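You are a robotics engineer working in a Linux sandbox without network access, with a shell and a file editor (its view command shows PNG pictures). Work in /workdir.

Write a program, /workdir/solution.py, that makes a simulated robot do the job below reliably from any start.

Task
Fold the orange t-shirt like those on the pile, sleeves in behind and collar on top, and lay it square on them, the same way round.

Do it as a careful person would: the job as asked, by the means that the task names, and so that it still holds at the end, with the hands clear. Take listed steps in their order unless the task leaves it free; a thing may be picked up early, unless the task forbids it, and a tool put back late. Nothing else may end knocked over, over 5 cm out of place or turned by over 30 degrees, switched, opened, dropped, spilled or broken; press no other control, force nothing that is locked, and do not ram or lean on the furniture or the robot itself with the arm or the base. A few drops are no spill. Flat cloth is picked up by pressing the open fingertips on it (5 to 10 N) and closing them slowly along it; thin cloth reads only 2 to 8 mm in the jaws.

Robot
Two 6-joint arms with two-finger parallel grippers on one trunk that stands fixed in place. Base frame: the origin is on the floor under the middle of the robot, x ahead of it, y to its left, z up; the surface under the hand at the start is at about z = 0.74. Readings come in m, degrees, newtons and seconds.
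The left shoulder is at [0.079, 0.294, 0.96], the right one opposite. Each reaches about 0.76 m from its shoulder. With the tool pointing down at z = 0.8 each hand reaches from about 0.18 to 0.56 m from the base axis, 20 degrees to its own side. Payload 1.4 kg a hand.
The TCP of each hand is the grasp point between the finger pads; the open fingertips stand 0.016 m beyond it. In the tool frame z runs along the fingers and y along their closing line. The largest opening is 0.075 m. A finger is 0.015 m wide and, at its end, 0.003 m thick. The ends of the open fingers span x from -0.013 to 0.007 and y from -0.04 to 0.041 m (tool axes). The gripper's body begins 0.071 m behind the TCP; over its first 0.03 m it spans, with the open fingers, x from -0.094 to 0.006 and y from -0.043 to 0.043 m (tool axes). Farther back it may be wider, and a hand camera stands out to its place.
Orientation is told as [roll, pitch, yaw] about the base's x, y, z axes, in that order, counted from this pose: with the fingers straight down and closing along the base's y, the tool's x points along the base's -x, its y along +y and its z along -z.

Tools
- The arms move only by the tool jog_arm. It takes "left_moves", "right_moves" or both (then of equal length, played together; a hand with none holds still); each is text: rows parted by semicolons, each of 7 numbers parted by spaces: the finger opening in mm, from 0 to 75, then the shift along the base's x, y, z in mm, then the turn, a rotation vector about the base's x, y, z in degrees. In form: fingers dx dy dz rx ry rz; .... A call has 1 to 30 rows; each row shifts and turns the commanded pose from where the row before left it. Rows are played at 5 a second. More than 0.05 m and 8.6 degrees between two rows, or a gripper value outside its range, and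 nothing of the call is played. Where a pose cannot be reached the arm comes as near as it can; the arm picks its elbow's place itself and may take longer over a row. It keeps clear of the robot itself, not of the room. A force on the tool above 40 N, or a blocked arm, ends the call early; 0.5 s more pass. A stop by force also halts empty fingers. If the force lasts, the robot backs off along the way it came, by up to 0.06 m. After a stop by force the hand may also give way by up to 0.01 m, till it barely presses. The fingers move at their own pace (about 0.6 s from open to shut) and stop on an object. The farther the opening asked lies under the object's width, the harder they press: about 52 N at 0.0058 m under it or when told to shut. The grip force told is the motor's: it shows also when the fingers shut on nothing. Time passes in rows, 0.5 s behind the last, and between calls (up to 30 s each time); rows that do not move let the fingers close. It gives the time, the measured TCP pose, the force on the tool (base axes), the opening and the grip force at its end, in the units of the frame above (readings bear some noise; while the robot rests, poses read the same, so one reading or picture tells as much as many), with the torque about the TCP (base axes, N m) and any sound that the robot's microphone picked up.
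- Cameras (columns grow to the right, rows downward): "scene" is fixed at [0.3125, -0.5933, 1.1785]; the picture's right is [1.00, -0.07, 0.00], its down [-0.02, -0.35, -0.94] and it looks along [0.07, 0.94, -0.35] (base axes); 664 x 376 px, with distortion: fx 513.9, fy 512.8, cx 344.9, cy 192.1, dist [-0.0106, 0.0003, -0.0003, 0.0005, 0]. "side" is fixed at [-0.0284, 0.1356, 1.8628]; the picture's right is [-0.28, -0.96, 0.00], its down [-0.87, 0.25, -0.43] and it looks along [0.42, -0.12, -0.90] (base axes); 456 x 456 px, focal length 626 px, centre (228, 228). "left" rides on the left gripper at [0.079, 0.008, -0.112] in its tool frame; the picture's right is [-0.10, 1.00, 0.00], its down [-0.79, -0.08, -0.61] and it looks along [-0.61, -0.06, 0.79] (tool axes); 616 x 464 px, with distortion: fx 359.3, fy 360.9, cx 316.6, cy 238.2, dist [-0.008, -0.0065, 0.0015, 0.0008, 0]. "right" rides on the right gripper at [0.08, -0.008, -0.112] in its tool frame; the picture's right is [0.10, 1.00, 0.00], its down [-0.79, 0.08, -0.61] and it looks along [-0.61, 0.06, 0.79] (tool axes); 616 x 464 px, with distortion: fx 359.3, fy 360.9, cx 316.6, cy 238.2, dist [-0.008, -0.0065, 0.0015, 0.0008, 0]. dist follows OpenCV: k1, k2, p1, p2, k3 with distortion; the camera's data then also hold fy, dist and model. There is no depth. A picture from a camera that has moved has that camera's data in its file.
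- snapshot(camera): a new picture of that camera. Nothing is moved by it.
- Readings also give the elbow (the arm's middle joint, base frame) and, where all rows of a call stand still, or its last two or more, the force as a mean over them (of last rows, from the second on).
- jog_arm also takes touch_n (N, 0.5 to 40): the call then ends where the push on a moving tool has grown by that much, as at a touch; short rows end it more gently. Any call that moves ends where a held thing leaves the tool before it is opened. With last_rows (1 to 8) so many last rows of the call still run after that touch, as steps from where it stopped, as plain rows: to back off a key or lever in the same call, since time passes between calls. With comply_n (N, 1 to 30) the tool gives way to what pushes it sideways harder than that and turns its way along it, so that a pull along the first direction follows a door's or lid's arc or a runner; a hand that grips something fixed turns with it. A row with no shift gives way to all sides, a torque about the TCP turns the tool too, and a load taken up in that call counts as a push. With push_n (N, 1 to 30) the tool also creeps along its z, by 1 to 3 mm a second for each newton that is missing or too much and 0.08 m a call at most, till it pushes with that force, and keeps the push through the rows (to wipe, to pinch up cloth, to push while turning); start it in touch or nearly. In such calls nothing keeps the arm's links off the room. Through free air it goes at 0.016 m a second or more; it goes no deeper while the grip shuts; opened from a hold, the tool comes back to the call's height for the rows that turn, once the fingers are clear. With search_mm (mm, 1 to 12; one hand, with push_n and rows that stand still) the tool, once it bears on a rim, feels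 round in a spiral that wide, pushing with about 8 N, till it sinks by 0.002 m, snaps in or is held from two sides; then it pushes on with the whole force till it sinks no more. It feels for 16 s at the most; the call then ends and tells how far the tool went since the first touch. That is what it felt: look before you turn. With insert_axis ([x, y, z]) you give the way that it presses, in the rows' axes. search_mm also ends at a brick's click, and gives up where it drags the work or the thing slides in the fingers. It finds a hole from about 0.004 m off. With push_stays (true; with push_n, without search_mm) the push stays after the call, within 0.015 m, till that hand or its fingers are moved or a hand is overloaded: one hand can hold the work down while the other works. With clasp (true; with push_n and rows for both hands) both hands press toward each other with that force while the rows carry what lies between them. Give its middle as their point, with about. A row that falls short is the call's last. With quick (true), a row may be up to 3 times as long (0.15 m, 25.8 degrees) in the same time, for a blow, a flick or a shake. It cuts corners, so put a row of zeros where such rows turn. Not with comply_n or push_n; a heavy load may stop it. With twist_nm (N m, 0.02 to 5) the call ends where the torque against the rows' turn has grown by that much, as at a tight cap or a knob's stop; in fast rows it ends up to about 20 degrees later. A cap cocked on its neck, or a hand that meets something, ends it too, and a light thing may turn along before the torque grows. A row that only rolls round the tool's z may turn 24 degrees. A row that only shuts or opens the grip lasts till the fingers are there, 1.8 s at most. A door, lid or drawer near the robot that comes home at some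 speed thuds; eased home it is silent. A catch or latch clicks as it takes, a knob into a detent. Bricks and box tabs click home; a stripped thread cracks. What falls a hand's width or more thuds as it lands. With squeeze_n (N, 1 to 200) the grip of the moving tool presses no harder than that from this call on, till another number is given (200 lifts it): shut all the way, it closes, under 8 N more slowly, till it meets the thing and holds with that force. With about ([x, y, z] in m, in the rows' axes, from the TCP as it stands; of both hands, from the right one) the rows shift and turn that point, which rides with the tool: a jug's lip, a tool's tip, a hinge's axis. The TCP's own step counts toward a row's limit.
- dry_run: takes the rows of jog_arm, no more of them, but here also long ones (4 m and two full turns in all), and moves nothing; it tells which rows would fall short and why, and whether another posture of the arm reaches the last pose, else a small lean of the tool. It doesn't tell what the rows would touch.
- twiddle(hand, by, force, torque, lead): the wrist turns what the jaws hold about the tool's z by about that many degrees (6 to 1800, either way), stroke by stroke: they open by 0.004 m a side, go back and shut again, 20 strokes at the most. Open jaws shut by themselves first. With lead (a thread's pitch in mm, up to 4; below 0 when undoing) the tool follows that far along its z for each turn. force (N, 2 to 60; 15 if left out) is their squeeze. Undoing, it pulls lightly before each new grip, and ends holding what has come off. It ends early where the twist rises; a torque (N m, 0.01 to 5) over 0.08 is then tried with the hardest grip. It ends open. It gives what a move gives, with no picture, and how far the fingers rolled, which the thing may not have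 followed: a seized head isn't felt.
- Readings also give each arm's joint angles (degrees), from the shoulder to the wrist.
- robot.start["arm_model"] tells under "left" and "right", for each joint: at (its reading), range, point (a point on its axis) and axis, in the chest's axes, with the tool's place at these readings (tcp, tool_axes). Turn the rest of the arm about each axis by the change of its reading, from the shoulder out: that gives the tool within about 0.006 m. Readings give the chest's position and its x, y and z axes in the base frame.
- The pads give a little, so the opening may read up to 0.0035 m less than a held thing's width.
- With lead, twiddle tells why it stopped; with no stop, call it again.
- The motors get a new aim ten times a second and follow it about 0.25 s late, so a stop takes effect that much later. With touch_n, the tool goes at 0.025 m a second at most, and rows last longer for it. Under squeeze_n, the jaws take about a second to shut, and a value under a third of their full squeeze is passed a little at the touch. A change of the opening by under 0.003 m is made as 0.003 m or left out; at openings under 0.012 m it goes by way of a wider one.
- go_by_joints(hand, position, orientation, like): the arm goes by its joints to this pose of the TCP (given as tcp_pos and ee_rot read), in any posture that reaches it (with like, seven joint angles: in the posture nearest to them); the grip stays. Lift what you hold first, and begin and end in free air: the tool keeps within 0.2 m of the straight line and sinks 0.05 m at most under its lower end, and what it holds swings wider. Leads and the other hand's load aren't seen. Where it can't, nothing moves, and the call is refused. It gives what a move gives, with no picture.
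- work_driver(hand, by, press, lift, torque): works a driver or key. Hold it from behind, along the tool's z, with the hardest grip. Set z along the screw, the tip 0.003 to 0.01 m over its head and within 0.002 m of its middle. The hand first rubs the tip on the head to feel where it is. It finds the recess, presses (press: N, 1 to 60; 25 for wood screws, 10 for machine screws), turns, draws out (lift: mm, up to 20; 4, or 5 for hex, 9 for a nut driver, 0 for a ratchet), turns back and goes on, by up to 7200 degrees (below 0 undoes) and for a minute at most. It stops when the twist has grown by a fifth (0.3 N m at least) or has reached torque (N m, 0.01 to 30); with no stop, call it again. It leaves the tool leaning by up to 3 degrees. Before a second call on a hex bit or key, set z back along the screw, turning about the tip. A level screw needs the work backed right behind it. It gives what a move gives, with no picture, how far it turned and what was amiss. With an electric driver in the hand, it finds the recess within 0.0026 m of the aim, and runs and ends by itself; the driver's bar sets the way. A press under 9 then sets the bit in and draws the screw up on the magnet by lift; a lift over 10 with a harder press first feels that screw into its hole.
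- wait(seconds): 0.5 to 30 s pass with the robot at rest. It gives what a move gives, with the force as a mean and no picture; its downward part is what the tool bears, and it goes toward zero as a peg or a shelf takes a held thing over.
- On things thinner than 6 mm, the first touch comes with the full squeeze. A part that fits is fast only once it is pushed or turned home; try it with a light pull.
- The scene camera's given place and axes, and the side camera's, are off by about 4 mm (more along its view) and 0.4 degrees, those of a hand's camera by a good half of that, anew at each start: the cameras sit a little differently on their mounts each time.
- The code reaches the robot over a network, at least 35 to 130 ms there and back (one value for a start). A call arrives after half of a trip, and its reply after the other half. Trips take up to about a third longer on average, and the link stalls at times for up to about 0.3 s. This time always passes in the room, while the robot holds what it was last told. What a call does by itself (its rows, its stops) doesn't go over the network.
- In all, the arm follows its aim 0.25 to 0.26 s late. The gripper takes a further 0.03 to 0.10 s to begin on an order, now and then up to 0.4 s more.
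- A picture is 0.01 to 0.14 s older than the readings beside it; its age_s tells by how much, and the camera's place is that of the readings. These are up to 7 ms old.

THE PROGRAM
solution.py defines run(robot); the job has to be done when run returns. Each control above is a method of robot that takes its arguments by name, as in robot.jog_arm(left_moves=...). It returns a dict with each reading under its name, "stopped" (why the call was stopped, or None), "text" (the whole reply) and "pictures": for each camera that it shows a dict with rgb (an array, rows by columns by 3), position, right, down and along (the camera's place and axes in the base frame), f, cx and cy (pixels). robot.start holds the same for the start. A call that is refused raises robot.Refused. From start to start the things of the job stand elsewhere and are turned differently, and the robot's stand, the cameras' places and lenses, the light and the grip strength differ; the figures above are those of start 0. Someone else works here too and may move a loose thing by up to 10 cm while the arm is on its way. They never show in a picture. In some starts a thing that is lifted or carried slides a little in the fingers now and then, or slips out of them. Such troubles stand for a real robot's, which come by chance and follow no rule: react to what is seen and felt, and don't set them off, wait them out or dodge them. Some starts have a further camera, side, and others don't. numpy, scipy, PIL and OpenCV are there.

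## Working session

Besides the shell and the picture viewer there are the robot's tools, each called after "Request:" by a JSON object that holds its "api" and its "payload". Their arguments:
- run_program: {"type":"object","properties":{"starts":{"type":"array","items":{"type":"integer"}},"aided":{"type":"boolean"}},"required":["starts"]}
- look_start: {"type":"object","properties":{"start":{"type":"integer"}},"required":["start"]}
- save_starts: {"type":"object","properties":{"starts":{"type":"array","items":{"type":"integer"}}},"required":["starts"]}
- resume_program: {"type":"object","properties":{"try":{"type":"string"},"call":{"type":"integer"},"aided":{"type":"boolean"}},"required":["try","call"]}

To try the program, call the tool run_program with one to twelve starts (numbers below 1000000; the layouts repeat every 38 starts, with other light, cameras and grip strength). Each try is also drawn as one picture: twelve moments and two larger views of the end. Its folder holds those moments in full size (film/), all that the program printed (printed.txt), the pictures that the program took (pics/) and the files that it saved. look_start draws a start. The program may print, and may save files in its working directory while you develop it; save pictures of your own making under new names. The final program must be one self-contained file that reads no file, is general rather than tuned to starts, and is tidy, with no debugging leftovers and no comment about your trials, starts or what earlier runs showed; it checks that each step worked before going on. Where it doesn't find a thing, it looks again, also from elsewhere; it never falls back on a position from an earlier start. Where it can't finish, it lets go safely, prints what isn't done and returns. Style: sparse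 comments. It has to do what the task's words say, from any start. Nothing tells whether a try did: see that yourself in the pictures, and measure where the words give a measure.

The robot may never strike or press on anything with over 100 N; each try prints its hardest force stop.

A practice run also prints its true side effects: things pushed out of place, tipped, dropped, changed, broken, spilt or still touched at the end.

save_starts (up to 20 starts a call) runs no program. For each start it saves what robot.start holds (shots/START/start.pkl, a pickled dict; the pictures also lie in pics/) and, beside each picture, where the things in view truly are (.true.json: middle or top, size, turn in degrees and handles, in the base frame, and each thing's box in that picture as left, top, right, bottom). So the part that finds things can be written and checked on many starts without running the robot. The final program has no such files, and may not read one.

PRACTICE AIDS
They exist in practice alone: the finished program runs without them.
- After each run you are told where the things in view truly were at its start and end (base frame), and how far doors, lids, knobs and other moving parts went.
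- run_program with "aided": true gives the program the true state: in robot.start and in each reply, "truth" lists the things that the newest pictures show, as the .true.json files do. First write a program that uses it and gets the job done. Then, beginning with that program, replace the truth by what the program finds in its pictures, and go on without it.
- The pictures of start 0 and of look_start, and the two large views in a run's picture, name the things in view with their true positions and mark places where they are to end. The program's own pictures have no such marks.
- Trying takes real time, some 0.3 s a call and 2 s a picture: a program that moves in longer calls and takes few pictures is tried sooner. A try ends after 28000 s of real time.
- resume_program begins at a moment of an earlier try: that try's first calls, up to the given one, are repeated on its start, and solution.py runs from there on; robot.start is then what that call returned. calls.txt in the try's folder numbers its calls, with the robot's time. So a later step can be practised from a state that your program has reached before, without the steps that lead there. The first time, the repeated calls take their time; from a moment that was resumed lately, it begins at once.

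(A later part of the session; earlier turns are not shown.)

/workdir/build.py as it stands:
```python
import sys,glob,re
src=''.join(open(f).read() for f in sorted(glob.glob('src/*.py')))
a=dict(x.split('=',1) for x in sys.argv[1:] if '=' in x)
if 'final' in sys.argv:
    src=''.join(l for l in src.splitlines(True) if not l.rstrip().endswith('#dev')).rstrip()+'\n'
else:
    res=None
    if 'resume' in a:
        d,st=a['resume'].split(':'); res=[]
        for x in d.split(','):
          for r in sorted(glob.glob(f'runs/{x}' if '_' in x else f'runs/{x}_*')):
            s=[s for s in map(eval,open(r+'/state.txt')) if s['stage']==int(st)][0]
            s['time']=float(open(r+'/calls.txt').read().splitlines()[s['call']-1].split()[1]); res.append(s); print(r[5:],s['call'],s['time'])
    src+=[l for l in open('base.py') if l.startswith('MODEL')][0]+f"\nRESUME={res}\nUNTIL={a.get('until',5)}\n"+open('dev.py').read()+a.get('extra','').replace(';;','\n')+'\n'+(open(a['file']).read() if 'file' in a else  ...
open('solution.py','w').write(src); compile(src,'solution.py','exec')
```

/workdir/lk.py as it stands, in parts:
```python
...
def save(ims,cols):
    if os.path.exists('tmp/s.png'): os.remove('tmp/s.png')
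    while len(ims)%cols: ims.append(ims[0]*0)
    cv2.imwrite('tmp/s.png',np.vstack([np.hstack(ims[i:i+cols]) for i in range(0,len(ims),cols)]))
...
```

```bash
cd /workdir && grep -E "^# (print|pull|MISS)| draw_back" runs/063_start7608/log.txt | cut -c1-200; python3 - <<'E'
from PIL import Image, ImageDraw
import glob
F=sorted(glob.glob('runs/063_start7608/pics/*right.png'))[-6:]
W,H=462,348
im=Image.new('RGB',(W*3,H*2))
for i,n in enumerate(F):
    p=Image.open(n).convert('RGB').resize((W,H))
    ImageDraw.Draw(p).text((4,4),n[-14:],fill=(0,255,0))
    im.paste(p,((i%3)*W,(i//3)*H))
im.save('tmp/s.png')
E
```

```text
# print 0.331 [0.027 -0.007] -5.000 0.190
# pull [-0.031 0.004] 3.000 0.022 [-0.075 0.025]
148 236.3 pinch draw_back r [0.466 -0.426 0.760] err [-9  7 24] [-18   0  53] F [-7  3  7] w 0.0046
149 237.1 pinch draw_back r [0.457 -0.421 0.782] err [-1  3  8] [-18   0  53] F [ 4  0 -1] w 0.0046
150 240.3 draw_back square r [0.420 -0.397 0.798] err [-8  5  4] [-21  -1  57] F [ 4 -1 -2] w 0.0046
151 241.0 settle draw_back r [0.429 -0.402 0.798] err [-15   8   5] [-21  -1  56] F [-2  0 -1] w 0.0046
152 241.8 settle draw_back r [0.434 -0.404 0.798] err [-10   9  11] [-22  -2  56] F [-4  1  0] w 0.0046
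153 242.6 settle draw_back r [0.432 -0.405 0.798] err [-7  9 12] [-22  -2  56] F [-2  1  1] w 0.0046
154 243.3 settle draw_back r [0.430 -0.405 0.798] err [-5  9 12] [-22  -2  56] F [0 0 0] w 0.0046
155 245.5 put_down draw_back r [0.403 -0.391 0.888] err [ 7  3 14] [-7 -1 55] F [-4  2  1] w 0.0262
# print 0.194 [-0.004 0.005] -3.500 0.198
```

View /workdir/tmp/s.png

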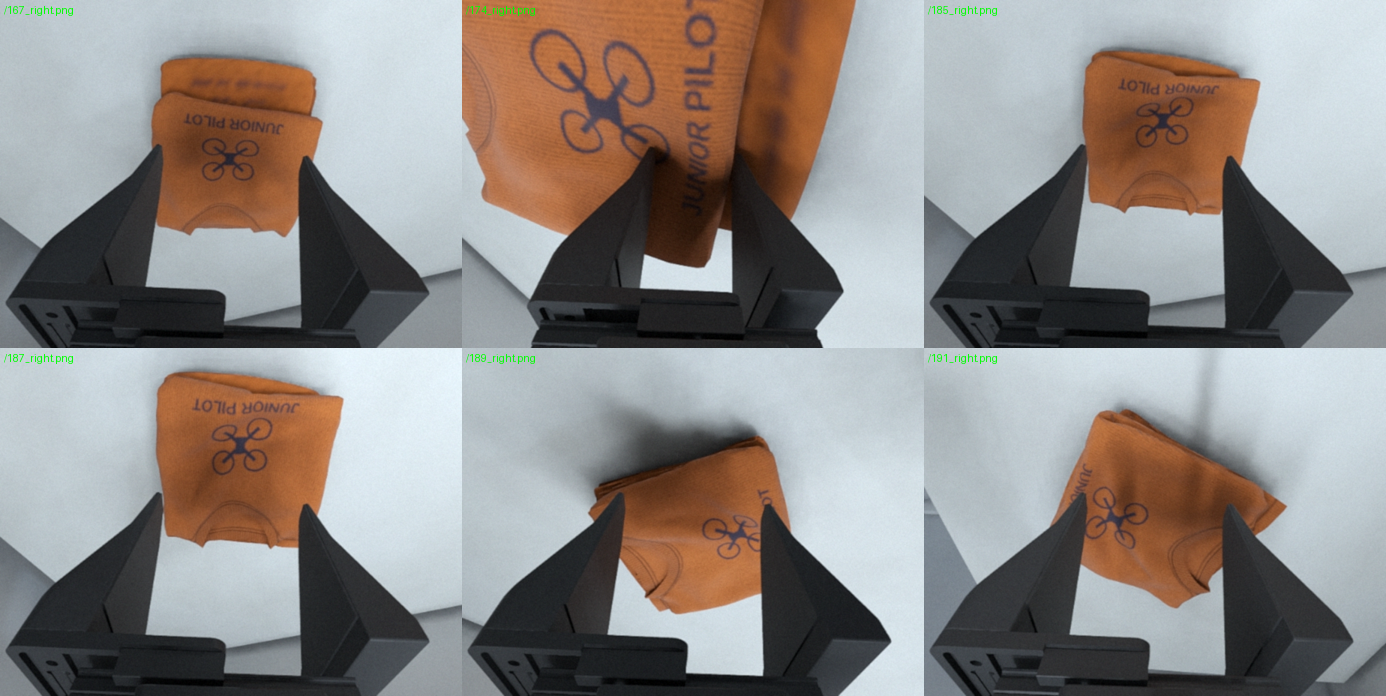

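```bash
cd /workdir && rm -rf src_064 && cp -r src src_064 && python3 build.py final && cp solution.py final_064.py && diff final_057.py final_064.py; awk 'length>120' solution.py | wc -l; cat fin.py
```

```text
730c730,731
<     if outside(pile.local(edge[None]), PILE.outline)[0] > -0.012:
---
>     room = -outside(pile.local(edge[None]), PILE.outline)[0]
>     if room < 0.012:
732c733,734
<     held = pinch(rig, arm, edge, -packet.u, PACKET_GRIP, pile)
---
>     # A finger that grazed the fold would take the upper layers only.
>     held = pinch(rig, arm, edge, -packet.u, PACKET_GRIP._replace(gap=np.clip(room - 0.008, 0.008, 0.014)), pile)
0
# last hand picture of each final-build run
import sys,glob,cv2,numpy as np
from lk import dirs,save,tag
ims=[]; i=int(sys.argv[2]) if len(sys.argv)>2 else -1
for d in dirs(sys.argv[1]):
    f=sorted(glob.glob(d+'/pics/*_right.png'))[i]; im=cv2.imread(f)[::-1,::-1][130:464,130:500]
    ims.append(tag(np.ascontiguousarray(im),d[14:]))
save(ims,4)
```

Request:
{"api": "run_program", "payload": {"starts": [7632,7633,7634,7636,7600,7602,7605,7607,7609,7613,7615,7635]}}

```text
start 7632: the program ran to its end; ended at 250 s after 141 calls; force stops 0; side effects: none; picture: runs/064_start7632/film.png
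truly, at the start (base frame, m): orange t-shirt middle [0.448, -0.113, 0.742], its own corners (two of the hem, then the upper outer ends) [[0.197, -0.248, 0.742], [0.24, 0.082, 0.742], [0.594, 0.123, 0.743], [0.529, -0.378, 0.743]], the middle of its top edge [0.649, -0.139, 0.742], 100% lying open; folded orange t-shirt middle [0.429, -0.522, 0.771], turned -64.0 degrees; folded orange t-shirt middle [0.436, -0.517, 0.75], turned -66.0 degrees
truly, at the end (base frame, m): orange t-shirt middle [0.42, -0.519, 0.794], its own corners (two of the hem, then the upper outer ends) [[0.493, -0.461, 0.79], [0.505, -0.499, 0.79], [0.45, -0.516, 0.787], [0.415, -0.526, 0.796]], the middle of its top edge [0.52, -0.474, 0.788], 29% lying open; folded orange t-shirt middle [0.43, -0.523, 0.771], turned -64.0 degrees; folded orange t-shirt middle [0.437, -0.517, 0.75], turned -67.0 degrees

start 7633: the program ran to its end; ended at 260 s after 151 calls; force stops 0; side effects: none; picture: runs/064_start7633/film.png
truly, at the start (base frame, m): orange t-shirt middle [0.484, -0.109, 0.742], its own corners (two of the hem, then the upper outer ends) [[0.225, -0.228, 0.742], [0.288, 0.098, 0.742], [0.645, 0.117, 0.743], [0.549, -0.379, 0.743]], the middle of its top edge [0.683, -0.148, 0.742], 100% lying open; folded orange t-shirt middle [0.428, -0.599, 0.771], turned -75.0 degrees; folded orange t-shirt middle [0.437, -0.587, 0.75], turned -77.0 degrees
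truly, at the end (base frame, m): orange t-shirt middle [0.427, -0.599, 0.794], its own corners (two of the hem, then the upper outer ends) [[0.524, -0.564, 0.796], [0.525, -0.591, 0.791], [0.417, -0.588, 0.786], [0.459, -0.612, 0.797]], the middle of its top edge [0.526, -0.565, 0.801], 29% lying open; folded orange t-shirt middle [0.429, -0.6, 0.771], turned -75.0 degrees; folded orange t-shirt middle [0.438, -0.587, 0.75], turned -77.0 degrees

start 7634: the program ran to its end; ended at 243 s after 148 calls; force stops 0; side effects: none; picture: runs/064_start7634/film.png
truly, at the start (base frame, m): orange t-shirt middle [0.522, -0.023, 0.742], its own corners (two of the hem, then the upper outer ends) [[0.311, -0.215, 0.742], [0.273, 0.116, 0.742], [0.608, 0.24, 0.743], [0.664, -0.261, 0.743]], the middle of its top edge [0.724, -0.001, 0.742], 100% lying open
truly, at the end (base frame, m): orange t-shirt middle [0.501, -0.53, 0.793], its own corners (two of the hem, then the upper outer ends) [[0.571, -0.448, 0.791], [0.599, -0.491, 0.791], [0.511, -0.528, 0.786], [0.545, -0.547, 0.795]], the middle of its top edge [0.581, -0.463, 0.789], 28% lying open; folded orange t-shirt middle [0.503, -0.53, 0.771], turned -56.0 degrees; folded orange t-shirt middle [0.508, -0.525, 0.75], turned -59.0 degrees

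start 7636: the program ran to its end; ended at 242 s after 148 calls; force stops 0; side effects: none; picture: runs/064_start7636/film.png
truly, at the start (base frame, m): orange t-shirt middle [0.431, 0.015, 0.742], its own corners (two of the hem, then the upper outer ends) [[0.186, -0.131, 0.742], [0.215, 0.201, 0.742], [0.568, 0.256, 0.743], [0.523, -0.247, 0.743]], the middle of its top edge [0.633, -0.003, 0.742], 100% lying open; folded orange t-shirt middle [0.385, -0.464, 0.771], turned -92.0 degrees; folded orange t-shirt middle [0.395, -0.463, 0.75], turned -94.0 degrees
truly, at the end (base frame, m): orange t-shirt middle [0.384, -0.467, 0.793], its own corners (two of the hem, then the upper outer ends) [[0.476, -0.46, 0.79], [0.478, -0.496, 0.791], [0.379, -0.488, 0.794], [0.414, -0.498, 0.799]], the middle of its top edge [0.495, -0.469, 0.787], 28% lying open; folded orange t-shirt middle [0.386, -0.465, 0.771], turned -92.0 degrees; folded orange t-shirt middle [0.397, -0.463, 0.75], turned -94.0 degrees

start 7600: the program ran to its end; ended at 255 s after 144 calls; force stops 0; side effects: none; picture: runs/064_start7600/film.png
truly, at the start (base frame, m): orange t-shirt middle [0.538, 0.072, 0.742], its own corners (two of the hem, then the upper outer ends) [[0.327, -0.12, 0.742], [0.289, 0.211, 0.742], [0.624, 0.335, 0.743], [0.68, -0.166, 0.743]], the middle of its top edge [0.74, 0.094, 0.742], 100% lying open; folded orange t-shirt middle [0.42, -0.393, 0.771], turned -118.0 degrees; folded orange t-shirt middle [0.428, -0.39, 0.75], turned -120.0 degrees
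truly, at the end (base frame, m): orange t-shirt middle [0.419, -0.396, 0.794], its own corners (two of the hem, then the upper outer ends) [[0.506, -0.438, 0.791], [0.482, -0.464, 0.79], [0.408, -0.396, 0.791], [0.438, -0.453, 0.796]], the middle of its top edge [0.517, -0.444, 0.79], 27% lying open; folded orange t-shirt middle [0.421, -0.394, 0.771], turned -118.0 degrees; folded orange t-shirt middle [0.429, -0.39, 0.75], turned -120.0 degrees

start 7602: the program ran to its end; ended at 256 s after 152 calls; force stops 0; side effects: none; picture: runs/064_start7602/film.png
truly, at the start (base frame, m): orange t-shirt middle [0.523, -0.023, 0.742], its own corners (two of the hem, then the upper outer ends) [[0.297, -0.196, 0.742], [0.287, 0.137, 0.742], [0.63, 0.233, 0.743], [0.645, -0.272, 0.743]], the middle of its top edge [0.726, -0.017, 0.742], 100% lying open; folded orange t-shirt middle [0.468, -0.493, 0.771], turned -95.0 degrees; folded orange t-shirt middle [0.478, -0.494, 0.75], turned -98.0 degrees
truly, at the end (base frame, m): orange t-shirt middle [0.463, -0.492, 0.793], its own corners (two of the hem, then the upper outer ends) [[0.554, -0.481, 0.792], [0.548, -0.526, 0.792], [0.49, -0.469, 0.79], [0.494, -0.53, 0.796]], the middle of its top edge [0.573, -0.498, 0.783], 27% lying open; folded orange t-shirt middle [0.47, -0.493, 0.771], turned -94.0 degrees; folded orange t-shirt middle [0.48, -0.494, 0.75], turned -97.0 degrees

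start 7605: the program ran to its end; ended at 246 s after 145 calls; force stops 0; side effects: none; picture: runs/064_start7605/film.png
truly, at the start (base frame, m): orange t-shirt middle [0.481, -0.034, 0.742], its own corners (two of the hem, then the upper outer ends) [[0.234, -0.175, 0.742], [0.268, 0.156, 0.742], [0.621, 0.206, 0.743], [0.569, -0.296, 0.743]], the middle of its top edge [0.683, -0.054, 0.742], 100% lying open; folded orange t-shirt middle [0.47, -0.453, 0.771], turned -89.0 degrees; folded orange t-shirt middle [0.48, -0.449, 0.75], turned -92.0 degrees
truly, at the end (base frame, m): orange t-shirt middle [0.474, -0.456, 0.793], its own corners (two of the hem, then the upper outer ends) [[0.577, -0.435, 0.791], [0.569, -0.474, 0.79], [0.483, -0.435, 0.786], [0.502, -0.496, 0.795]], the middle of its top edge [0.58, -0.451, 0.789], 27% lying open; folded orange t-shirt middle [0.471, -0.453, 0.771], turned -89.0 degrees; folded orange t-shirt middle [0.481, -0.449, 0.75], turned -92.0 degrees

start 7607: the program ran to its end; ended at 257 s after 151 calls; force stops 0; side effects: none; picture: runs/064_start7607/film.png
truly, at the start (base frame, m): orange t-shirt middle [0.523, -0.089, 0.742], its own corners (two of the hem, then the upper outer ends) [[0.347, -0.314, 0.742], [0.254, 0.006, 0.742], [0.563, 0.185, 0.743], [0.703, -0.3, 0.743]], the middle of its top edge [0.718, -0.033, 0.742], 100% lying open; folded orange t-shirt middle [0.501, -0.569, 0.771], turned -75.0 degrees; folded orange t-shirt middle [0.511, -0.557, 0.75], turned -77.0 degrees
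truly, at the end (base frame, m): orange t-shirt middle [0.496, -0.563, 0.792], its own corners (two of the hem, then the upper outer ends) [[0.581, -0.516, 0.79], [0.603, -0.546, 0.791], [0.508, -0.526, 0.789], [0.524, -0.589, 0.795]], the middle of its top edge [0.596, -0.545, 0.793], 28% lying open; folded orange t-shirt middle [0.502, -0.57, 0.771], turned -75.0 degrees; folded orange t-shirt middle [0.512, -0.557, 0.75], turned -77.0 degrees

start 7609: the program ran to its end; ended at 242 s after 146 calls; force stops 0; side effects: none; picture: runs/064_start7609/film.png
truly, at the start (base frame, m): orange t-shirt middle [0.513, -0.02, 0.742], its own corners (two of the hem, then the upper outer ends) [[0.257, -0.146, 0.742], [0.312, 0.183, 0.742], [0.668, 0.21, 0.743], [0.584, -0.288, 0.743]], the middle of its top edge [0.713, -0.054, 0.742], 100% lying open; folded orange t-shirt middle [0.421, -0.48, 0.771], turned -71.0 degrees; folded orange t-shirt middle [0.429, -0.47, 0.75], turned -74.0 degrees
truly, at the end (base frame, m): orange t-shirt middle [0.414, -0.482, 0.792], its own corners (two of the hem, then the upper outer ends) [[0.495, -0.428, 0.79], [0.51, -0.461, 0.79], [0.436, -0.448, 0.787], [0.436, -0.507, 0.794]], the middle of its top edge [0.512, -0.448, 0.79], 29% lying open; folded orange t-shirt middle [0.421, -0.48, 0.771], turned -71.0 degrees; folded orange t-shirt middle [0.43, -0.47, 0.75], turned -74.0 degrees

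start 7613: the program ran to its end; ended at 254 s after 152 calls; force stops 0; side effects: none; picture: runs/064_start7613/film.png
truly, at the start (base frame, m): orange t-shirt middle [0.474, 0.11, 0.742], its own corners (two of the hem, then the upper outer ends) [[0.248, -0.064, 0.742], [0.237, 0.269, 0.742], [0.581, 0.366, 0.743], [0.597, -0.138, 0.743]], the middle of its top edge [0.677, 0.117, 0.742], 100% lying open; folded orange t-shirt middle [0.47, -0.344, 0.771], turned -79.0 degrees; folded orange t-shirt middle [0.481, -0.332, 0.75], turned -82.0 degrees
truly, at the end (base frame, m): orange t-shirt middle [0.467, -0.341, 0.793], its own corners (two of the hem, then the upper outer ends) [[0.552, -0.315, 0.791], [0.554, -0.343, 0.79], [0.48, -0.269, 0.79], [0.529, -0.389, 0.795]], the middle of its top edge [0.571, -0.307, 0.784], 26% lying open; folded orange t-shirt middle [0.471, -0.345, 0.771], turned -79.0 degrees; folded orange t-shirt middle [0.482, -0.333, 0.75], turned -82.0 degrees

start 7615: the program ran to its end; ended at 275 s after 166 calls; force stops 0; side effects: none; picture: runs/064_start7615/film.png
truly, at the start (base frame, m): orange t-shirt middle [0.436, 0.065, 0.742], its own corners (two of the hem, then the upper outer ends) [[0.224, -0.126, 0.742], [0.188, 0.206, 0.742], [0.523, 0.328, 0.743], [0.577, -0.174, 0.743]], the middle of its top edge [0.638, 0.086, 0.742], 100% lying open; folded orange t-shirt middle [0.377, -0.415, 0.771], turned -111.0 degrees; folded orange t-shirt middle [0.387, -0.412, 0.75], turned -114.0 degrees
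truly, at the end (base frame, m): orange t-shirt middle [0.376, -0.415, 0.794], its own corners (two of the hem, then the upper outer ends) [[0.477, -0.437, 0.791], [0.454, -0.47, 0.79], [0.396, -0.417, 0.786], [0.369, -0.425, 0.798]], the middle of its top edge [0.479, -0.439, 0.794], 28% lying open; folded orange t-shirt middle [0.379, -0.416, 0.771], turned -111.0 degrees; folded orange t-shirt middle [0.387, -0.412, 0.75], turned -114.0 degrees

start 7635: the program ran to its end; ended at 244 s after 149 calls; force stops 0; side effects: none; picture: runs/064_start7635/film.png
truly, at the start (base frame, m): orange t-shirt middle [0.441, 0.021, 0.742], its own corners (two of the hem, then the upper outer ends) [[0.221, -0.16, 0.742], [0.199, 0.173, 0.742], [0.539, 0.281, 0.743], [0.572, -0.223, 0.743]], the middle of its top edge [0.643, 0.034, 0.742], 100% lying open; folded orange t-shirt middle [0.351, -0.38, 0.771], turned -62.0 degrees; folded orange t-shirt middle [0.357, -0.375, 0.75], turned -64.0 degrees
truly, at the end (base frame, m): orange t-shirt middle [0.345, -0.39, 0.793], its own corners (two of the hem, then the upper outer ends) [[0.431, -0.337, 0.79], [0.446, -0.378, 0.79], [0.374, -0.416, 0.791], [0.382, -0.421, 0.797]], the middle of its top edge [0.439, -0.337, 0.794], 28% lying open; folded orange t-shirt middle [0.351, -0.38, 0.771], turned -62.0 degrees; folded orange t-shirt middle [0.357, -0.375, 0.75], turned -64.0 degrees
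```

```bash
cd /workdir && python3 fin.py 064; for d in runs/064_*; do echo -n "$d: "; wc -c < $d/printed.txt; done
```

```text
runs/064_start7600: 0
runs/064_start7602: 0
runs/064_start7605: 0
runs/064_start7607: 0
runs/064_start7609: 0
runs/064_start7613: 0
runs/064_start7615: 0
runs/064_start7632: 0
runs/064_start7633: 0
runs/064_start7634: 0
runs/064_start7635: 0
runs/064_start7636: 0
```

View /workdir/tmp/s.png

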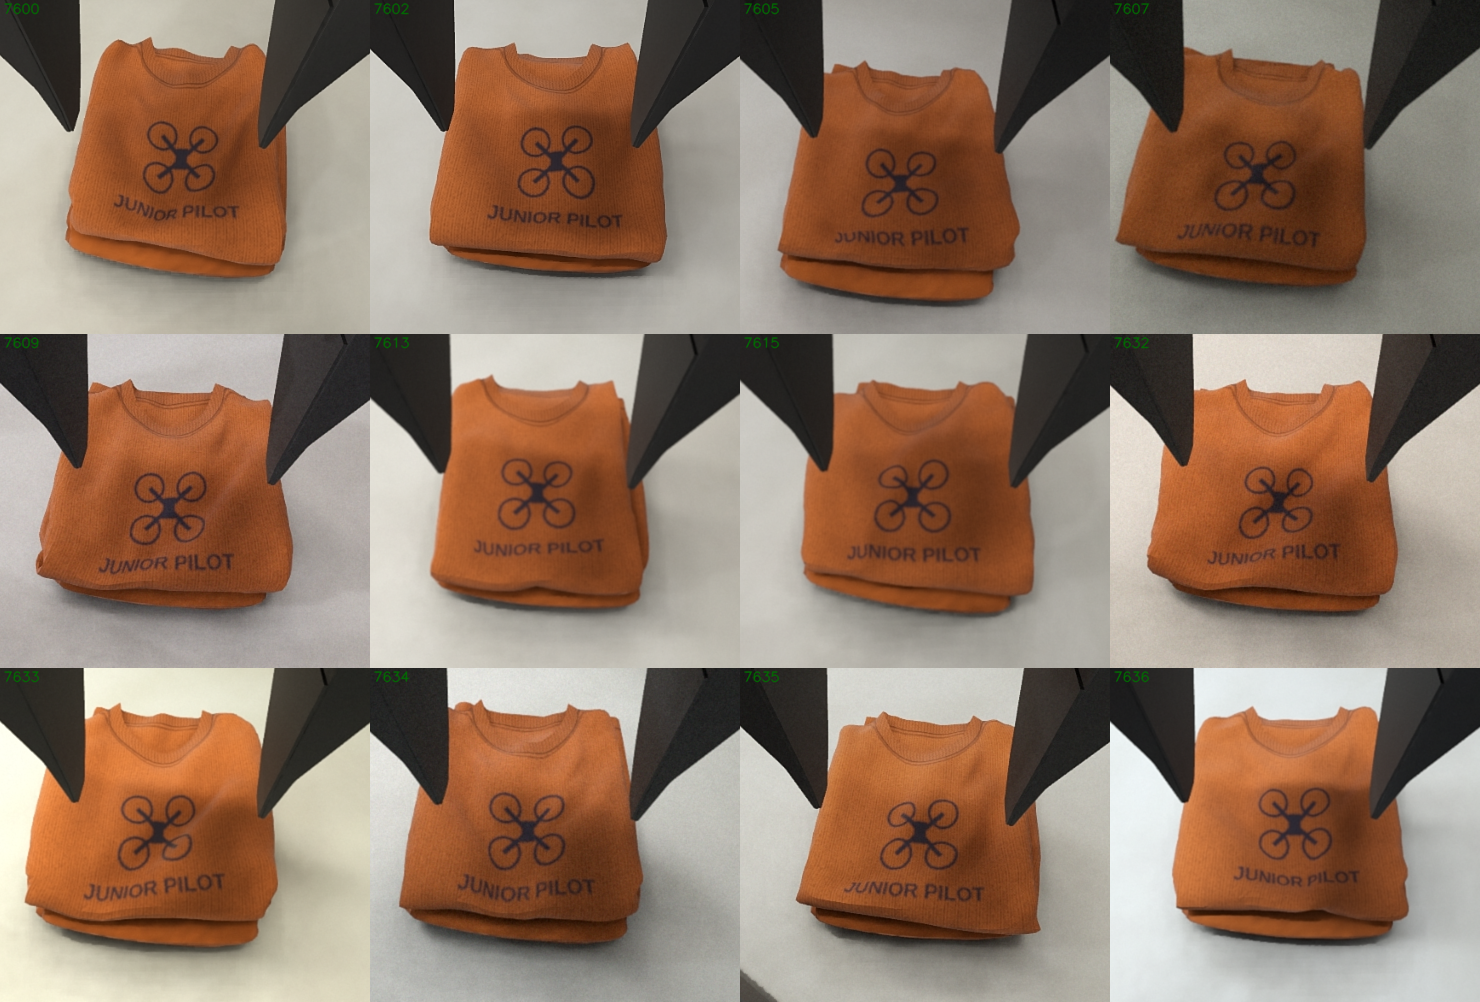

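Request:
{"api": "run_program", "payload": {"starts": [9519,9520,9521,9522,9523,9524,9525,9526,9527,9528,9529,9530]}}

```text
start 9519: the program ran to its end; ended at 259 s after 162 calls; force stops 0; side effects: none; picture: runs/065_start9519/film.png
truly, at the start (base frame, m): orange t-shirt middle [0.477, 0.115, 0.742], its own corners (two of the hem, then the upper outer ends) [[0.288, -0.099, 0.742], [0.214, 0.226, 0.742], [0.532, 0.387, 0.743], [0.645, -0.105, 0.743]], the middle of its top edge [0.675, 0.161, 0.742], 100% lying open; folded orange t-shirt middle [0.398, -0.341, 0.771], turned -87.0 degrees; folded orange t-shirt middle [0.409, -0.336, 0.75], turned -89.0 degrees
truly, at the end (base frame, m): orange t-shirt middle [0.401, -0.343, 0.793], its own corners (two of the hem, then the upper outer ends) [[0.491, -0.326, 0.79], [0.496, -0.36, 0.794], [0.435, -0.33, 0.791], [0.44, -0.386, 0.795]], the middle of its top edge [0.507, -0.343, 0.79], 26% lying open; folded orange t-shirt middle [0.402, -0.341, 0.771], turned -87.0 degrees; folded orange t-shirt middle [0.412, -0.336, 0.75], turned -90.0 degrees

start 9520: the program ran to its end; ended at 241 s after 145 calls; force stops 0; side effects: none; picture: runs/065_start9520/film.png
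truly, at the start (base frame, m): orange t-shirt middle [0.457, -0.118, 0.742], its own corners (two of the hem, then the upper outer ends) [[0.2, -0.242, 0.742], [0.258, 0.086, 0.742], [0.614, 0.111, 0.743], [0.527, -0.386, 0.743]], the middle of its top edge [0.657, -0.153, 0.742], 100% lying open; folded orange t-shirt middle [0.416, -0.551, 0.771], turned -102.0 degrees; folded orange t-shirt middle [0.426, -0.553, 0.75], turned -105.0 degrees
truly, at the end (base frame, m): orange t-shirt middle [0.411, -0.553, 0.793], its own corners (two of the hem, then the upper outer ends) [[0.516, -0.565, 0.791], [0.511, -0.59, 0.794], [0.439, -0.507, 0.79], [0.432, -0.602, 0.795]], the middle of its top edge [0.505, -0.585, 0.795], 27% lying open; folded orange t-shirt middle [0.417, -0.552, 0.771], turned -102.0 degrees; folded orange t-shirt middle [0.426, -0.553, 0.75], turned -105.0 degrees

start 9521: the program ran to its end; ended at 248 s after 147 calls; force stops 0; side effects: none; picture: runs/065_start9521/film.png
truly, at the start (base frame, m): orange t-shirt middle [0.475, -0.065, 0.742], its own corners (two of the hem, then the upper outer ends) [[0.252, -0.242, 0.742], [0.236, 0.091, 0.742], [0.578, 0.193, 0.743], [0.602, -0.311, 0.743]], the middle of its top edge [0.678, -0.055, 0.742], 100% lying open; folded orange t-shirt middle [0.333, -0.47, 0.771], turned -98.0 degrees; folded orange t-shirt middle [0.343, -0.474, 0.75], turned -100.0 degrees
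truly, at the end (base frame, m): orange t-shirt middle [0.328, -0.471, 0.794], its own corners (two of the hem, then the upper outer ends) [[0.43, -0.472, 0.791], [0.417, -0.489, 0.792], [0.375, -0.422, 0.794], [0.348, -0.519, 0.795]], the middle of its top edge [0.432, -0.493, 0.79], 25% lying open; folded orange t-shirt middle [0.335, -0.47, 0.771], turned -98.0 degrees; folded orange t-shirt middle [0.345, -0.474, 0.75], turned -100.0 degrees

start 9522: the program ran to its end; ended at 243 s after 150 calls; force stops 0; side effects: none; picture: runs/065_start9522/film.png
truly, at the start (base frame, m): orange t-shirt middle [0.51, -0.018, 0.742], its own corners (two of the hem, then the upper outer ends) [[0.264, -0.161, 0.742], [0.296, 0.17, 0.742], [0.648, 0.223, 0.743], [0.6, -0.28, 0.743]], the middle of its top edge [0.712, -0.037, 0.742], 100% lying open; folded orange t-shirt middle [0.506, -0.468, 0.771], turned -90.0 degrees; folded orange t-shirt middle [0.516, -0.465, 0.75], turned -92.0 degrees
truly, at the end (base frame, m): orange t-shirt middle [0.515, -0.467, 0.793], its own corners (two of the hem, then the upper outer ends) [[0.614, -0.449, 0.79], [0.616, -0.491, 0.79], [0.519, -0.503, 0.791], [0.539, -0.499, 0.798]], the middle of its top edge [0.619, -0.463, 0.79], 28% lying open; folded orange t-shirt middle [0.511, -0.468, 0.771], turned -90.0 degrees; folded orange t-shirt middle [0.521, -0.465, 0.75], turned -92.0 degrees

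start 9523: the program ran to its end; ended at 243 s after 147 calls; force stops 0; side effects: none; picture: runs/065_start9523/film.png
truly, at the start (base frame, m): orange t-shirt middle [0.528, -0.035, 0.742], its own corners (two of the hem, then the upper outer ends) [[0.306, -0.215, 0.742], [0.288, 0.118, 0.742], [0.628, 0.223, 0.743], [0.657, -0.281, 0.743]], the middle of its top edge [0.731, -0.024, 0.742], 100% lying open; folded orange t-shirt middle [0.408, -0.416, 0.771], turned -103.0 degrees; folded orange t-shirt middle [0.418, -0.416, 0.75], turned -106.0 degrees
truly, at the end (base frame, m): orange t-shirt middle [0.404, -0.412, 0.793], its own corners (two of the hem, then the upper outer ends) [[0.492, -0.425, 0.79], [0.486, -0.456, 0.791], [0.429, -0.358, 0.79], [0.435, -0.465, 0.796]], the middle of its top edge [0.517, -0.431, 0.783], 27% lying open; folded orange t-shirt middle [0.411, -0.416, 0.771], turned -103.0 degrees

start 9524: the program ran to its end; ended at 248 s after 147 calls; force stops 0; side effects: none; picture: runs/065_start9524/film.png
truly, at the start (base frame, m): orange t-shirt middle [0.531, -0.07, 0.742], its own corners (two of the hem, then the upper outer ends) [[0.321, -0.263, 0.742], [0.281, 0.067, 0.742], [0.615, 0.194, 0.743], [0.675, -0.307, 0.743]], the middle of its top edge [0.732, -0.046, 0.742], 100% lying open; folded orange t-shirt middle [0.447, -0.489, 0.771], turned -109.0 degrees; folded orange t-shirt middle [0.456, -0.487, 0.75], turned -111.0 degrees
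truly, at the end (base frame, m): orange t-shirt middle [0.448, -0.488, 0.793], its own corners (two of the hem, then the upper outer ends) [[0.547, -0.511, 0.79], [0.537, -0.54, 0.791], [0.482, -0.458, 0.792], [0.449, -0.528, 0.795]], the middle of its top edge [0.544, -0.526, 0.789], 28% lying open; folded orange t-shirt middle [0.449, -0.491, 0.771], turned -109.0 degrees; folded orange t-shirt middle [0.458, -0.488, 0.75], turned -111.0 degrees

start 9525: the program ran to its end; ended at 240 s after 146 calls; force stops 0; side effects: none; picture: runs/065_start9525/film.png
truly, at the start (base frame, m): orange t-shirt middle [0.478, -0.026, 0.742], its own corners (two of the hem, then the upper outer ends) [[0.264, -0.214, 0.742], [0.232, 0.117, 0.742], [0.568, 0.236, 0.743], [0.616, -0.267, 0.743]], the middle of its top edge [0.68, -0.007, 0.742], 100% lying open; folded orange t-shirt middle [0.356, -0.413, 0.771], turned -91.0 degrees; folded orange t-shirt middle [0.366, -0.411, 0.75], turned -94.0 degrees
truly, at the end (base frame, m): orange t-shirt middle [0.352, -0.414, 0.793], its own corners (two of the hem, then the upper outer ends) [[0.454, -0.403, 0.79], [0.455, -0.435, 0.791], [0.358, -0.367, 0.791], [0.366, -0.447, 0.796]], the middle of its top edge [0.459, -0.42, 0.792], 26% lying open; folded orange t-shirt middle [0.358, -0.413, 0.771], turned -91.0 degrees; folded orange t-shirt middle [0.367, -0.411, 0.75], turned -94.0 degrees

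start 9526: the program ran to its end; ended at 248 s after 143 calls; force stops 0; side effects: none; picture: runs/065_start9526/film.png
truly, at the start (base frame, m): orange t-shirt middle [0.504, -0.06, 0.742], its own corners (two of the hem, then the upper outer ends) [[0.282, -0.238, 0.742], [0.264, 0.094, 0.742], [0.605, 0.199, 0.743], [0.632, -0.305, 0.743]], the middle of its top edge [0.707, -0.049, 0.742], 100% lying open; folded orange t-shirt middle [0.381, -0.429, 0.771], turned -83.0 degrees; folded orange t-shirt middle [0.393, -0.419, 0.75], turned -85.0 degrees
truly, at the end (base frame, m): orange t-shirt middle [0.385, -0.431, 0.792], its own corners (two of the hem, then the upper outer ends) [[0.449, -0.387, 0.79], [0.466, -0.437, 0.791], [0.411, -0.405, 0.794], [0.421, -0.474, 0.795]], the middle of its top edge [0.501, -0.419, 0.771], 29% lying open; folded orange t-shirt middle [0.383, -0.428, 0.771], turned -83.0 degrees; folded orange t-shirt middle [0.394, -0.419, 0.75], turned -85.0 degrees

start 9527: the program ran to its end; ended at 248 s after 154 calls; force stops 0; side effects: none; picture: runs/065_start9527/film.png
truly, at the start (base frame, m): orange t-shirt middle [0.435, -0.018, 0.742], its own corners (two of the hem, then the upper outer ends) [[0.243, -0.228, 0.742], [0.174, 0.097, 0.742], [0.495, 0.253, 0.743], [0.599, -0.241, 0.743]], the middle of its top edge [0.633, 0.024, 0.742], 100% lying open; folded orange t-shirt middle [0.297, -0.485, 0.771], turned -86.0 degrees; folded orange t-shirt middle [0.309, -0.479, 0.75], turned -89.0 degrees
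truly, at the end (base frame, m): orange t-shirt middle [0.29, -0.49, 0.794], its own corners (two of the hem, then the upper outer ends) [[0.376, -0.461, 0.79], [0.378, -0.492, 0.795], [0.291, -0.478, 0.786], [0.334, -0.537, 0.795]], the middle of its top edge [0.399, -0.488, 0.783], 26% lying open; folded orange t-shirt middle [0.297, -0.485, 0.771], turned -86.0 degrees; folded orange t-shirt middle [0.309, -0.479, 0.75], turned -89.0 degrees

start 9528: the program ran to its end; ended at 245 s after 148 calls; force stops 0; side effects: none; picture: runs/065_start9528/film.png
truly, at the start (base frame, m): orange t-shirt middle [0.496, -0.025, 0.742], its own corners (two of the hem, then the upper outer ends) [[0.286, -0.218, 0.742], [0.246, 0.113, 0.742], [0.58, 0.239, 0.743], [0.64, -0.262, 0.743]], the middle of its top edge [0.697, -0.001, 0.742], 100% lying open; folded orange t-shirt middle [0.425, -0.506, 0.771], turned -88.0 degrees; folded orange t-shirt middle [0.435, -0.502, 0.75], turned -91.0 degrees
truly, at the end (base frame, m): orange t-shirt middle [0.419, -0.507, 0.793], its own corners (two of the hem, then the upper outer ends) [[0.53, -0.488, 0.791], [0.52, -0.527, 0.79], [0.423, -0.477, 0.79], [0.447, -0.538, 0.795]], the middle of its top edge [0.517, -0.495, 0.79], 29% lying open; folded orange t-shirt middle [0.426, -0.507, 0.771], turned -88.0 degrees; folded orange t-shirt middle [0.436, -0.502, 0.75], turned -91.0 degrees

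start 9529: the program ran to its end; ended at 238 s after 138 calls; force stops 0; side effects: none; picture: runs/065_start9529/film.png
truly, at the start (base frame, m): orange t-shirt middle [0.495, -0.045, 0.742], its own corners (two of the hem, then the upper outer ends) [[0.27, -0.22, 0.742], [0.258, 0.113, 0.742], [0.601, 0.212, 0.743], [0.619, -0.293, 0.743]], the middle of its top edge [0.698, -0.037, 0.742], 100% lying open; folded orange t-shirt middle [0.468, -0.444, 0.771], turned -75.0 degrees; folded orange t-shirt middle [0.478, -0.431, 0.75], turned -78.0 degrees
truly, at the end (base frame, m): orange t-shirt middle [0.464, -0.446, 0.794], its own corners (two of the hem, then the upper outer ends) [[0.566, -0.409, 0.793], [0.562, -0.433, 0.79], [0.493, -0.488, 0.79], [0.491, -0.479, 0.803]], the middle of its top edge [0.562, -0.43, 0.793], 27% lying open; folded orange t-shirt middle [0.47, -0.444, 0.771], turned -75.0 degrees; folded orange t-shirt middle [0.48, -0.431, 0.75], turned -78.0 degrees

start 9530: the program ran to its end; ended at 244 s after 149 calls; force stops 0; side effects: none; picture: runs/065_start9530/film.png
truly, at the start (base frame, m): orange t-shirt middle [0.49, 0.019, 0.742], its own corners (two of the hem, then the upper outer ends) [[0.287, -0.181, 0.742], [0.236, 0.148, 0.742], [0.565, 0.286, 0.743], [0.642, -0.213, 0.743]], the middle of its top edge [0.69, 0.05, 0.742], 100% lying open; folded orange t-shirt middle [0.462, -0.417, 0.771], turned -66.0 degrees; folded orange t-shirt middle [0.47, -0.41, 0.75], turned -69.0 degrees
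truly, at the end (base frame, m): orange t-shirt middle [0.454, -0.423, 0.794], its own corners (two of the hem, then the upper outer ends) [[0.547, -0.367, 0.798], [0.55, -0.391, 0.79], [0.441, -0.38, 0.791], [0.499, -0.439, 0.795]], the middle of its top edge [0.541, -0.371, 0.801], 27% lying open; folded orange t-shirt middle [0.463, -0.417, 0.771], turned -66.0 degrees; folded orange t-shirt middle [0.47, -0.41, 0.75], turned -69.0 degrees
```

```bash
cd /workdir && python3 fin.py 065; cat runs/065_*/printed.txt
```

```text
(no output)
```

View /workdir/tmp/s.png

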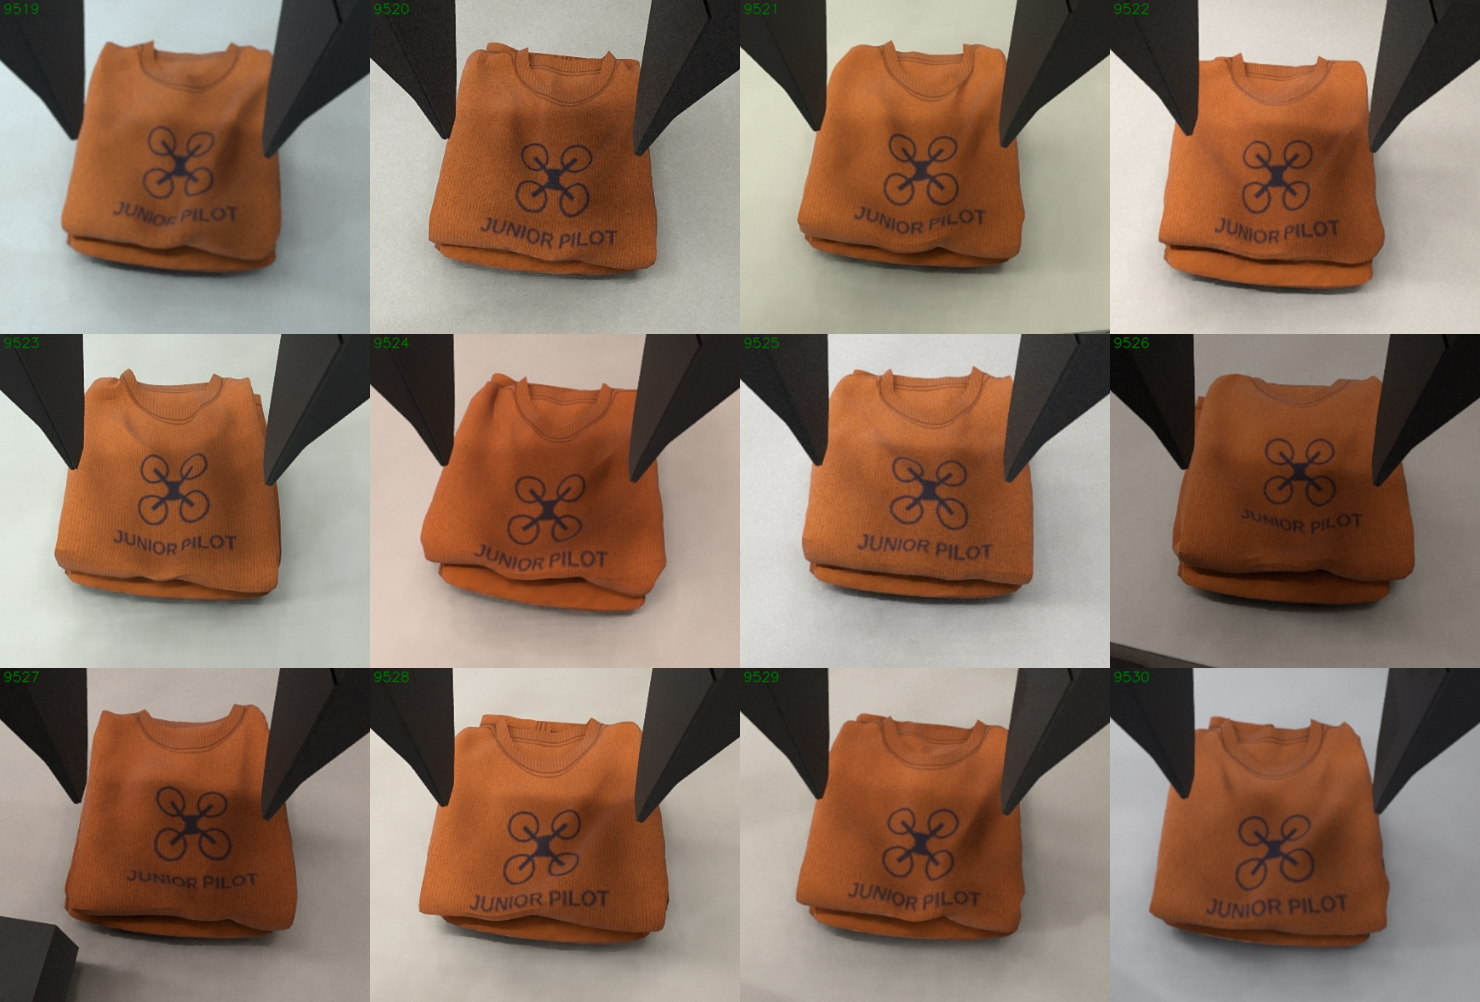

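```bash
cd /workdir && ls runs/065_start9526/pics/*.png | xargs -n1 basename | tr '\n' ' ' | tail -c 420; python3 - <<'E'
from PIL import Image, ImageDraw
import glob
F=sorted(glob.glob('runs/065_start9526/pics/*t.png'))
F=F[-13:-5]+F[-3:]
W,H=462,348
im=Image.new('RGB',(W*4,H*3))
for i,n in enumerate(F):
    p=Image.open(n).convert('RGB').resize((W,H))
    ImageDraw.Draw(p).text((4,4),n[-14:],fill=(0,255,0))
    im.paste(p,((i%4)*W,(i//4)*H))
p=Image.open('runs/065_start9526/film.png').convert('RGB').crop((0,620,640,980)).crop((0,100,231,274)).resize((W,H))
im.paste(p,(3*W,2*H))
im.save('tmp/s.png')
E
```

```text
12_right.png 013_left.png 022_right.png 023_left.png 027_right.png 039_right.png 040_left.png 044_right.png 058_right.png 059_left.png 060_right.png 061_left.png 065_left.png 076_right.png 077_left.png 081_left.png 093_right.png 094_left.png 096_right.png 097_left.png 101_right.png 110_left.png 121_right.png 122_left.png 136_right.png 137_left.png 141_right.png 143_right.png 145_right.png 160_right.png 172_right.png 
```

View /workdir/tmp/s.png

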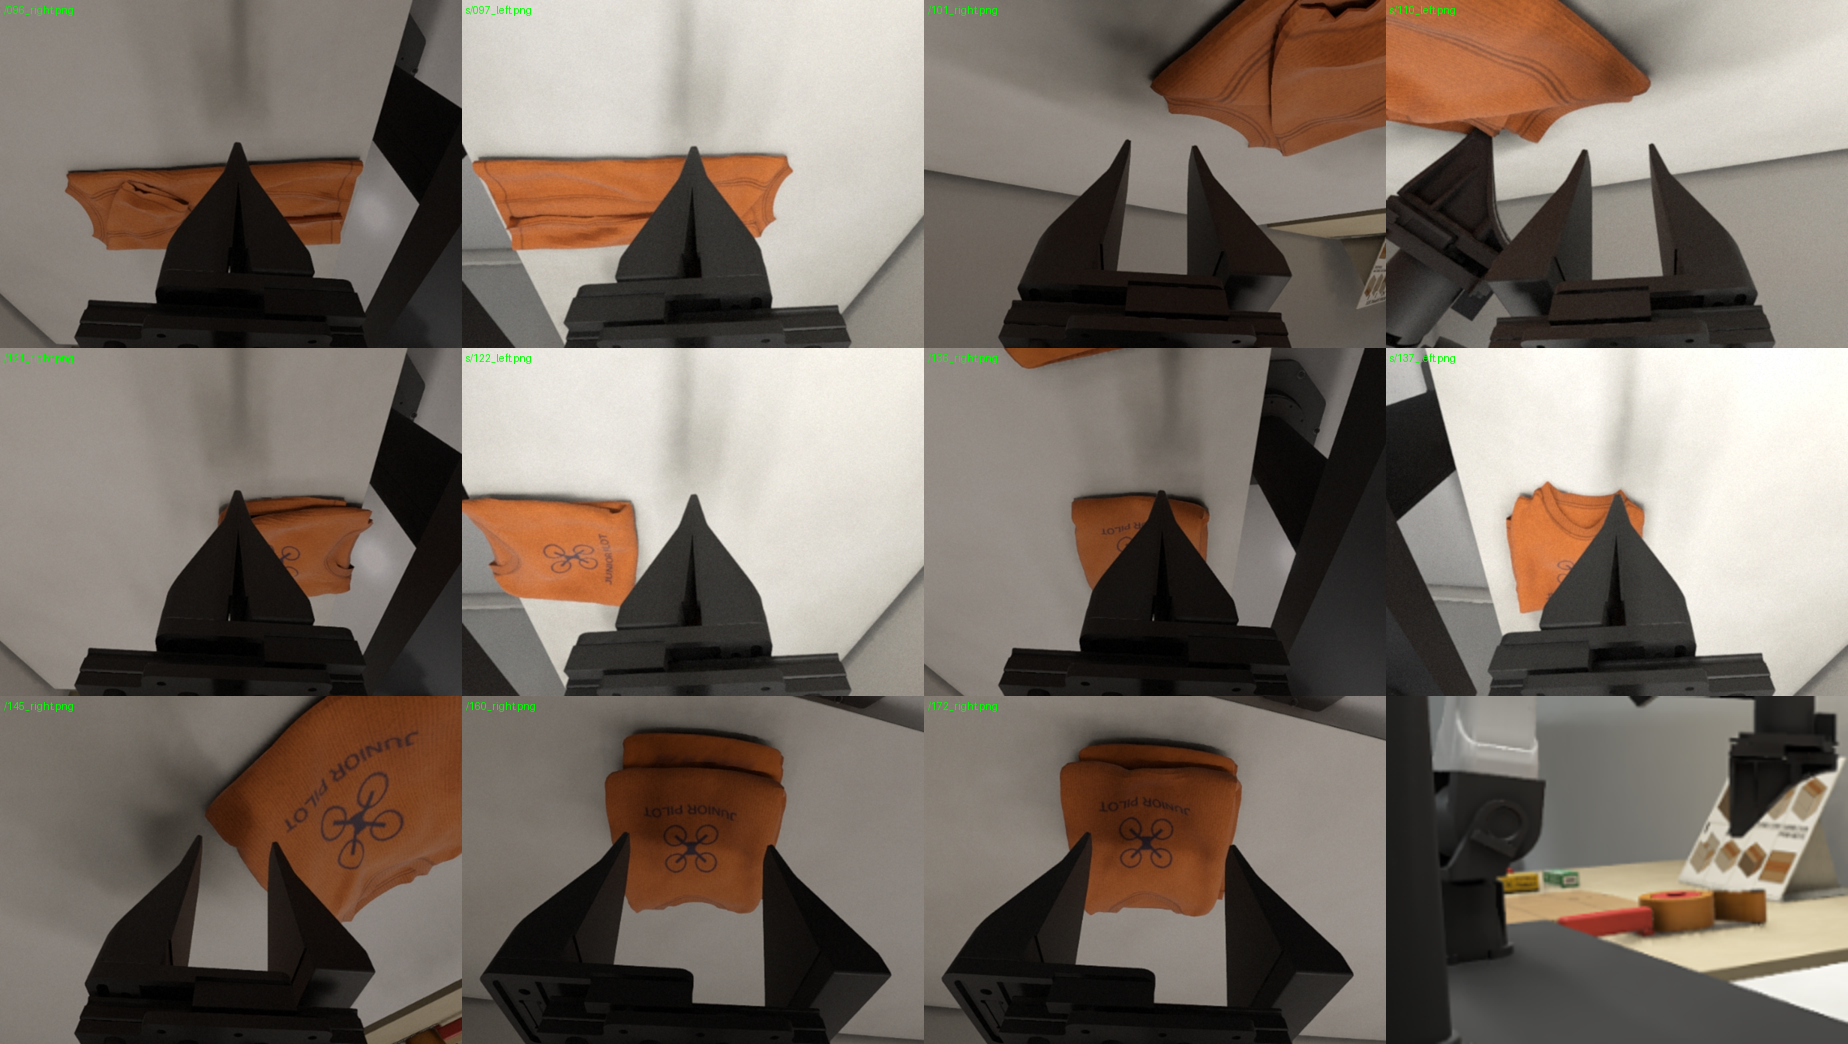

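```bash
cd /workdir && sed -n '78,108p' runs/065_start9526/calls.txt | tr '\n' ';'; cat > probe_w.py <<'E'
def run(robot):
    s = robot.start
    print({k: s[k] for k in ('right_tcp_pos', 'left_tcp_pos', 'right_width', 'left_width')})
E
cp probe_w.py solution.py; cat x6.py | head -40
```

```text
78 128.0 s snapshot;79 130.8 s jog_arm;80 133.0 s jog_arm;81 133.1 s snapshot;82 134.3 s jog_arm;83 135.1 s jog_arm;84 135.9 s jog_arm;85 138.7 s jog_arm;86 141.1 s jog_arm;87 141.9 s jog_arm;88 144.1 s jog_arm;89 144.2 s snapshot;90 145.5 s jog_arm;91 146.3 s jog_arm;92 149.1 s jog_arm;93 151.4 s jog_arm;94 152.3 s jog_arm;95 158.3 s jog_arm;96 160.6 s jog_arm;97 163.2 s jog_arm;98 163.3 s snapshot;99 163.4 s snapshot;100 166.1 s jog_arm;101 168.2 s jog_arm;102 169.4 s jog_arm;103 172.3 s jog_arm;104 177.1 s jog_arm;105 178.1 s jog_arm;106 179.1 s jog_arm;107 179.9 s jog_arm;108 180.7 s jog_arm;from lk import *
import re
np.set_printoptions(precision=0,suppress=True,linewidth=220)
num=lambda s:np.array(re.findall(r'-?\d+\.?\d*',s),float)
R=[]
for d in dirs(sys.argv[1]):
    A_=open(d+'/log.txt').read().splitlines(); L=[l[2:] for l in A_ if l.startswith('#')]; K=kept(d)
    S={int(l.split()[1]):eval(l[l.index('{'):]) for l in L if l.startswith('STAGE')}
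    sk=np.array([eval(l) for l in open(d+'/state.txt')][0]['skew']); st=[num(l) for l in L if l.startswith('strip')]; pk=[num(l) for l in L if l.startswith('packet')]
    H=num([l for l in L if l.startswith('held')][-1]); F=Frame(np.r_[H[:2],0],H[2]); loc=lambda s,k:F.local(np.array(S[s][k]))*1000
    hem2,hem3=loc(2,'own_corners')[:2].mean(0),loc(3,'own_corners')[:2].mean(0); n2,n3=loc(2,'neck'),loc(3,'neck')
    sv=[l for l in A_ if ' shove turn_packet' in l][:2]; y=[num(l[l.index('err'):])[:9] for l in sv]
    hand=y[1][5]-y[0][5]; got=wrapped(pk[0][2]-st[-1][2]-180-hand*0.75,90)+hand*0.75
    r=np.r_[sk[:,:2].ravel(),(n3-hem3)-[0,(n2-hem2)[1]],hem3-hem2,st[-1][2]-st[-2][2],st[-2][4]*1000,st[-1][4]*1000,pk[-1][4]*1000,hand,got/hand*100,y[1][:5]]
    R.append(r)
    if len(sys.argv)>2: print(d[5:].replace('_start',':').ljust(9),r[:4],'top',r[4:6],'hem',r[6:8],'yaw %2.0f'%r[8],'W',r[9:12],'spin',r[12:14],'err',r[14:],len(pk))
R=np.array(R); names='rp rr lp lr top_u top_v hem_u hem_v yaw W0 W1 W2 hand got ex ey ez roll pitch'.split()
for j in (4,5,6,7,8,9,10,11,13,14,15,17,18):
    M=np.c_[np.ones(len(R)),R[:,:4]]; co=np.linalg.lstsq(M,R[:,j],rcond=None)[0]
    print(names[j].ljust(6),'%5.0f %4.1f -> %4.1f'%(R[:,j].mean(),R[:,j].std(),(R[:,j]-M@co).std()),' '.join('%5.1f'%c for c in co))
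```

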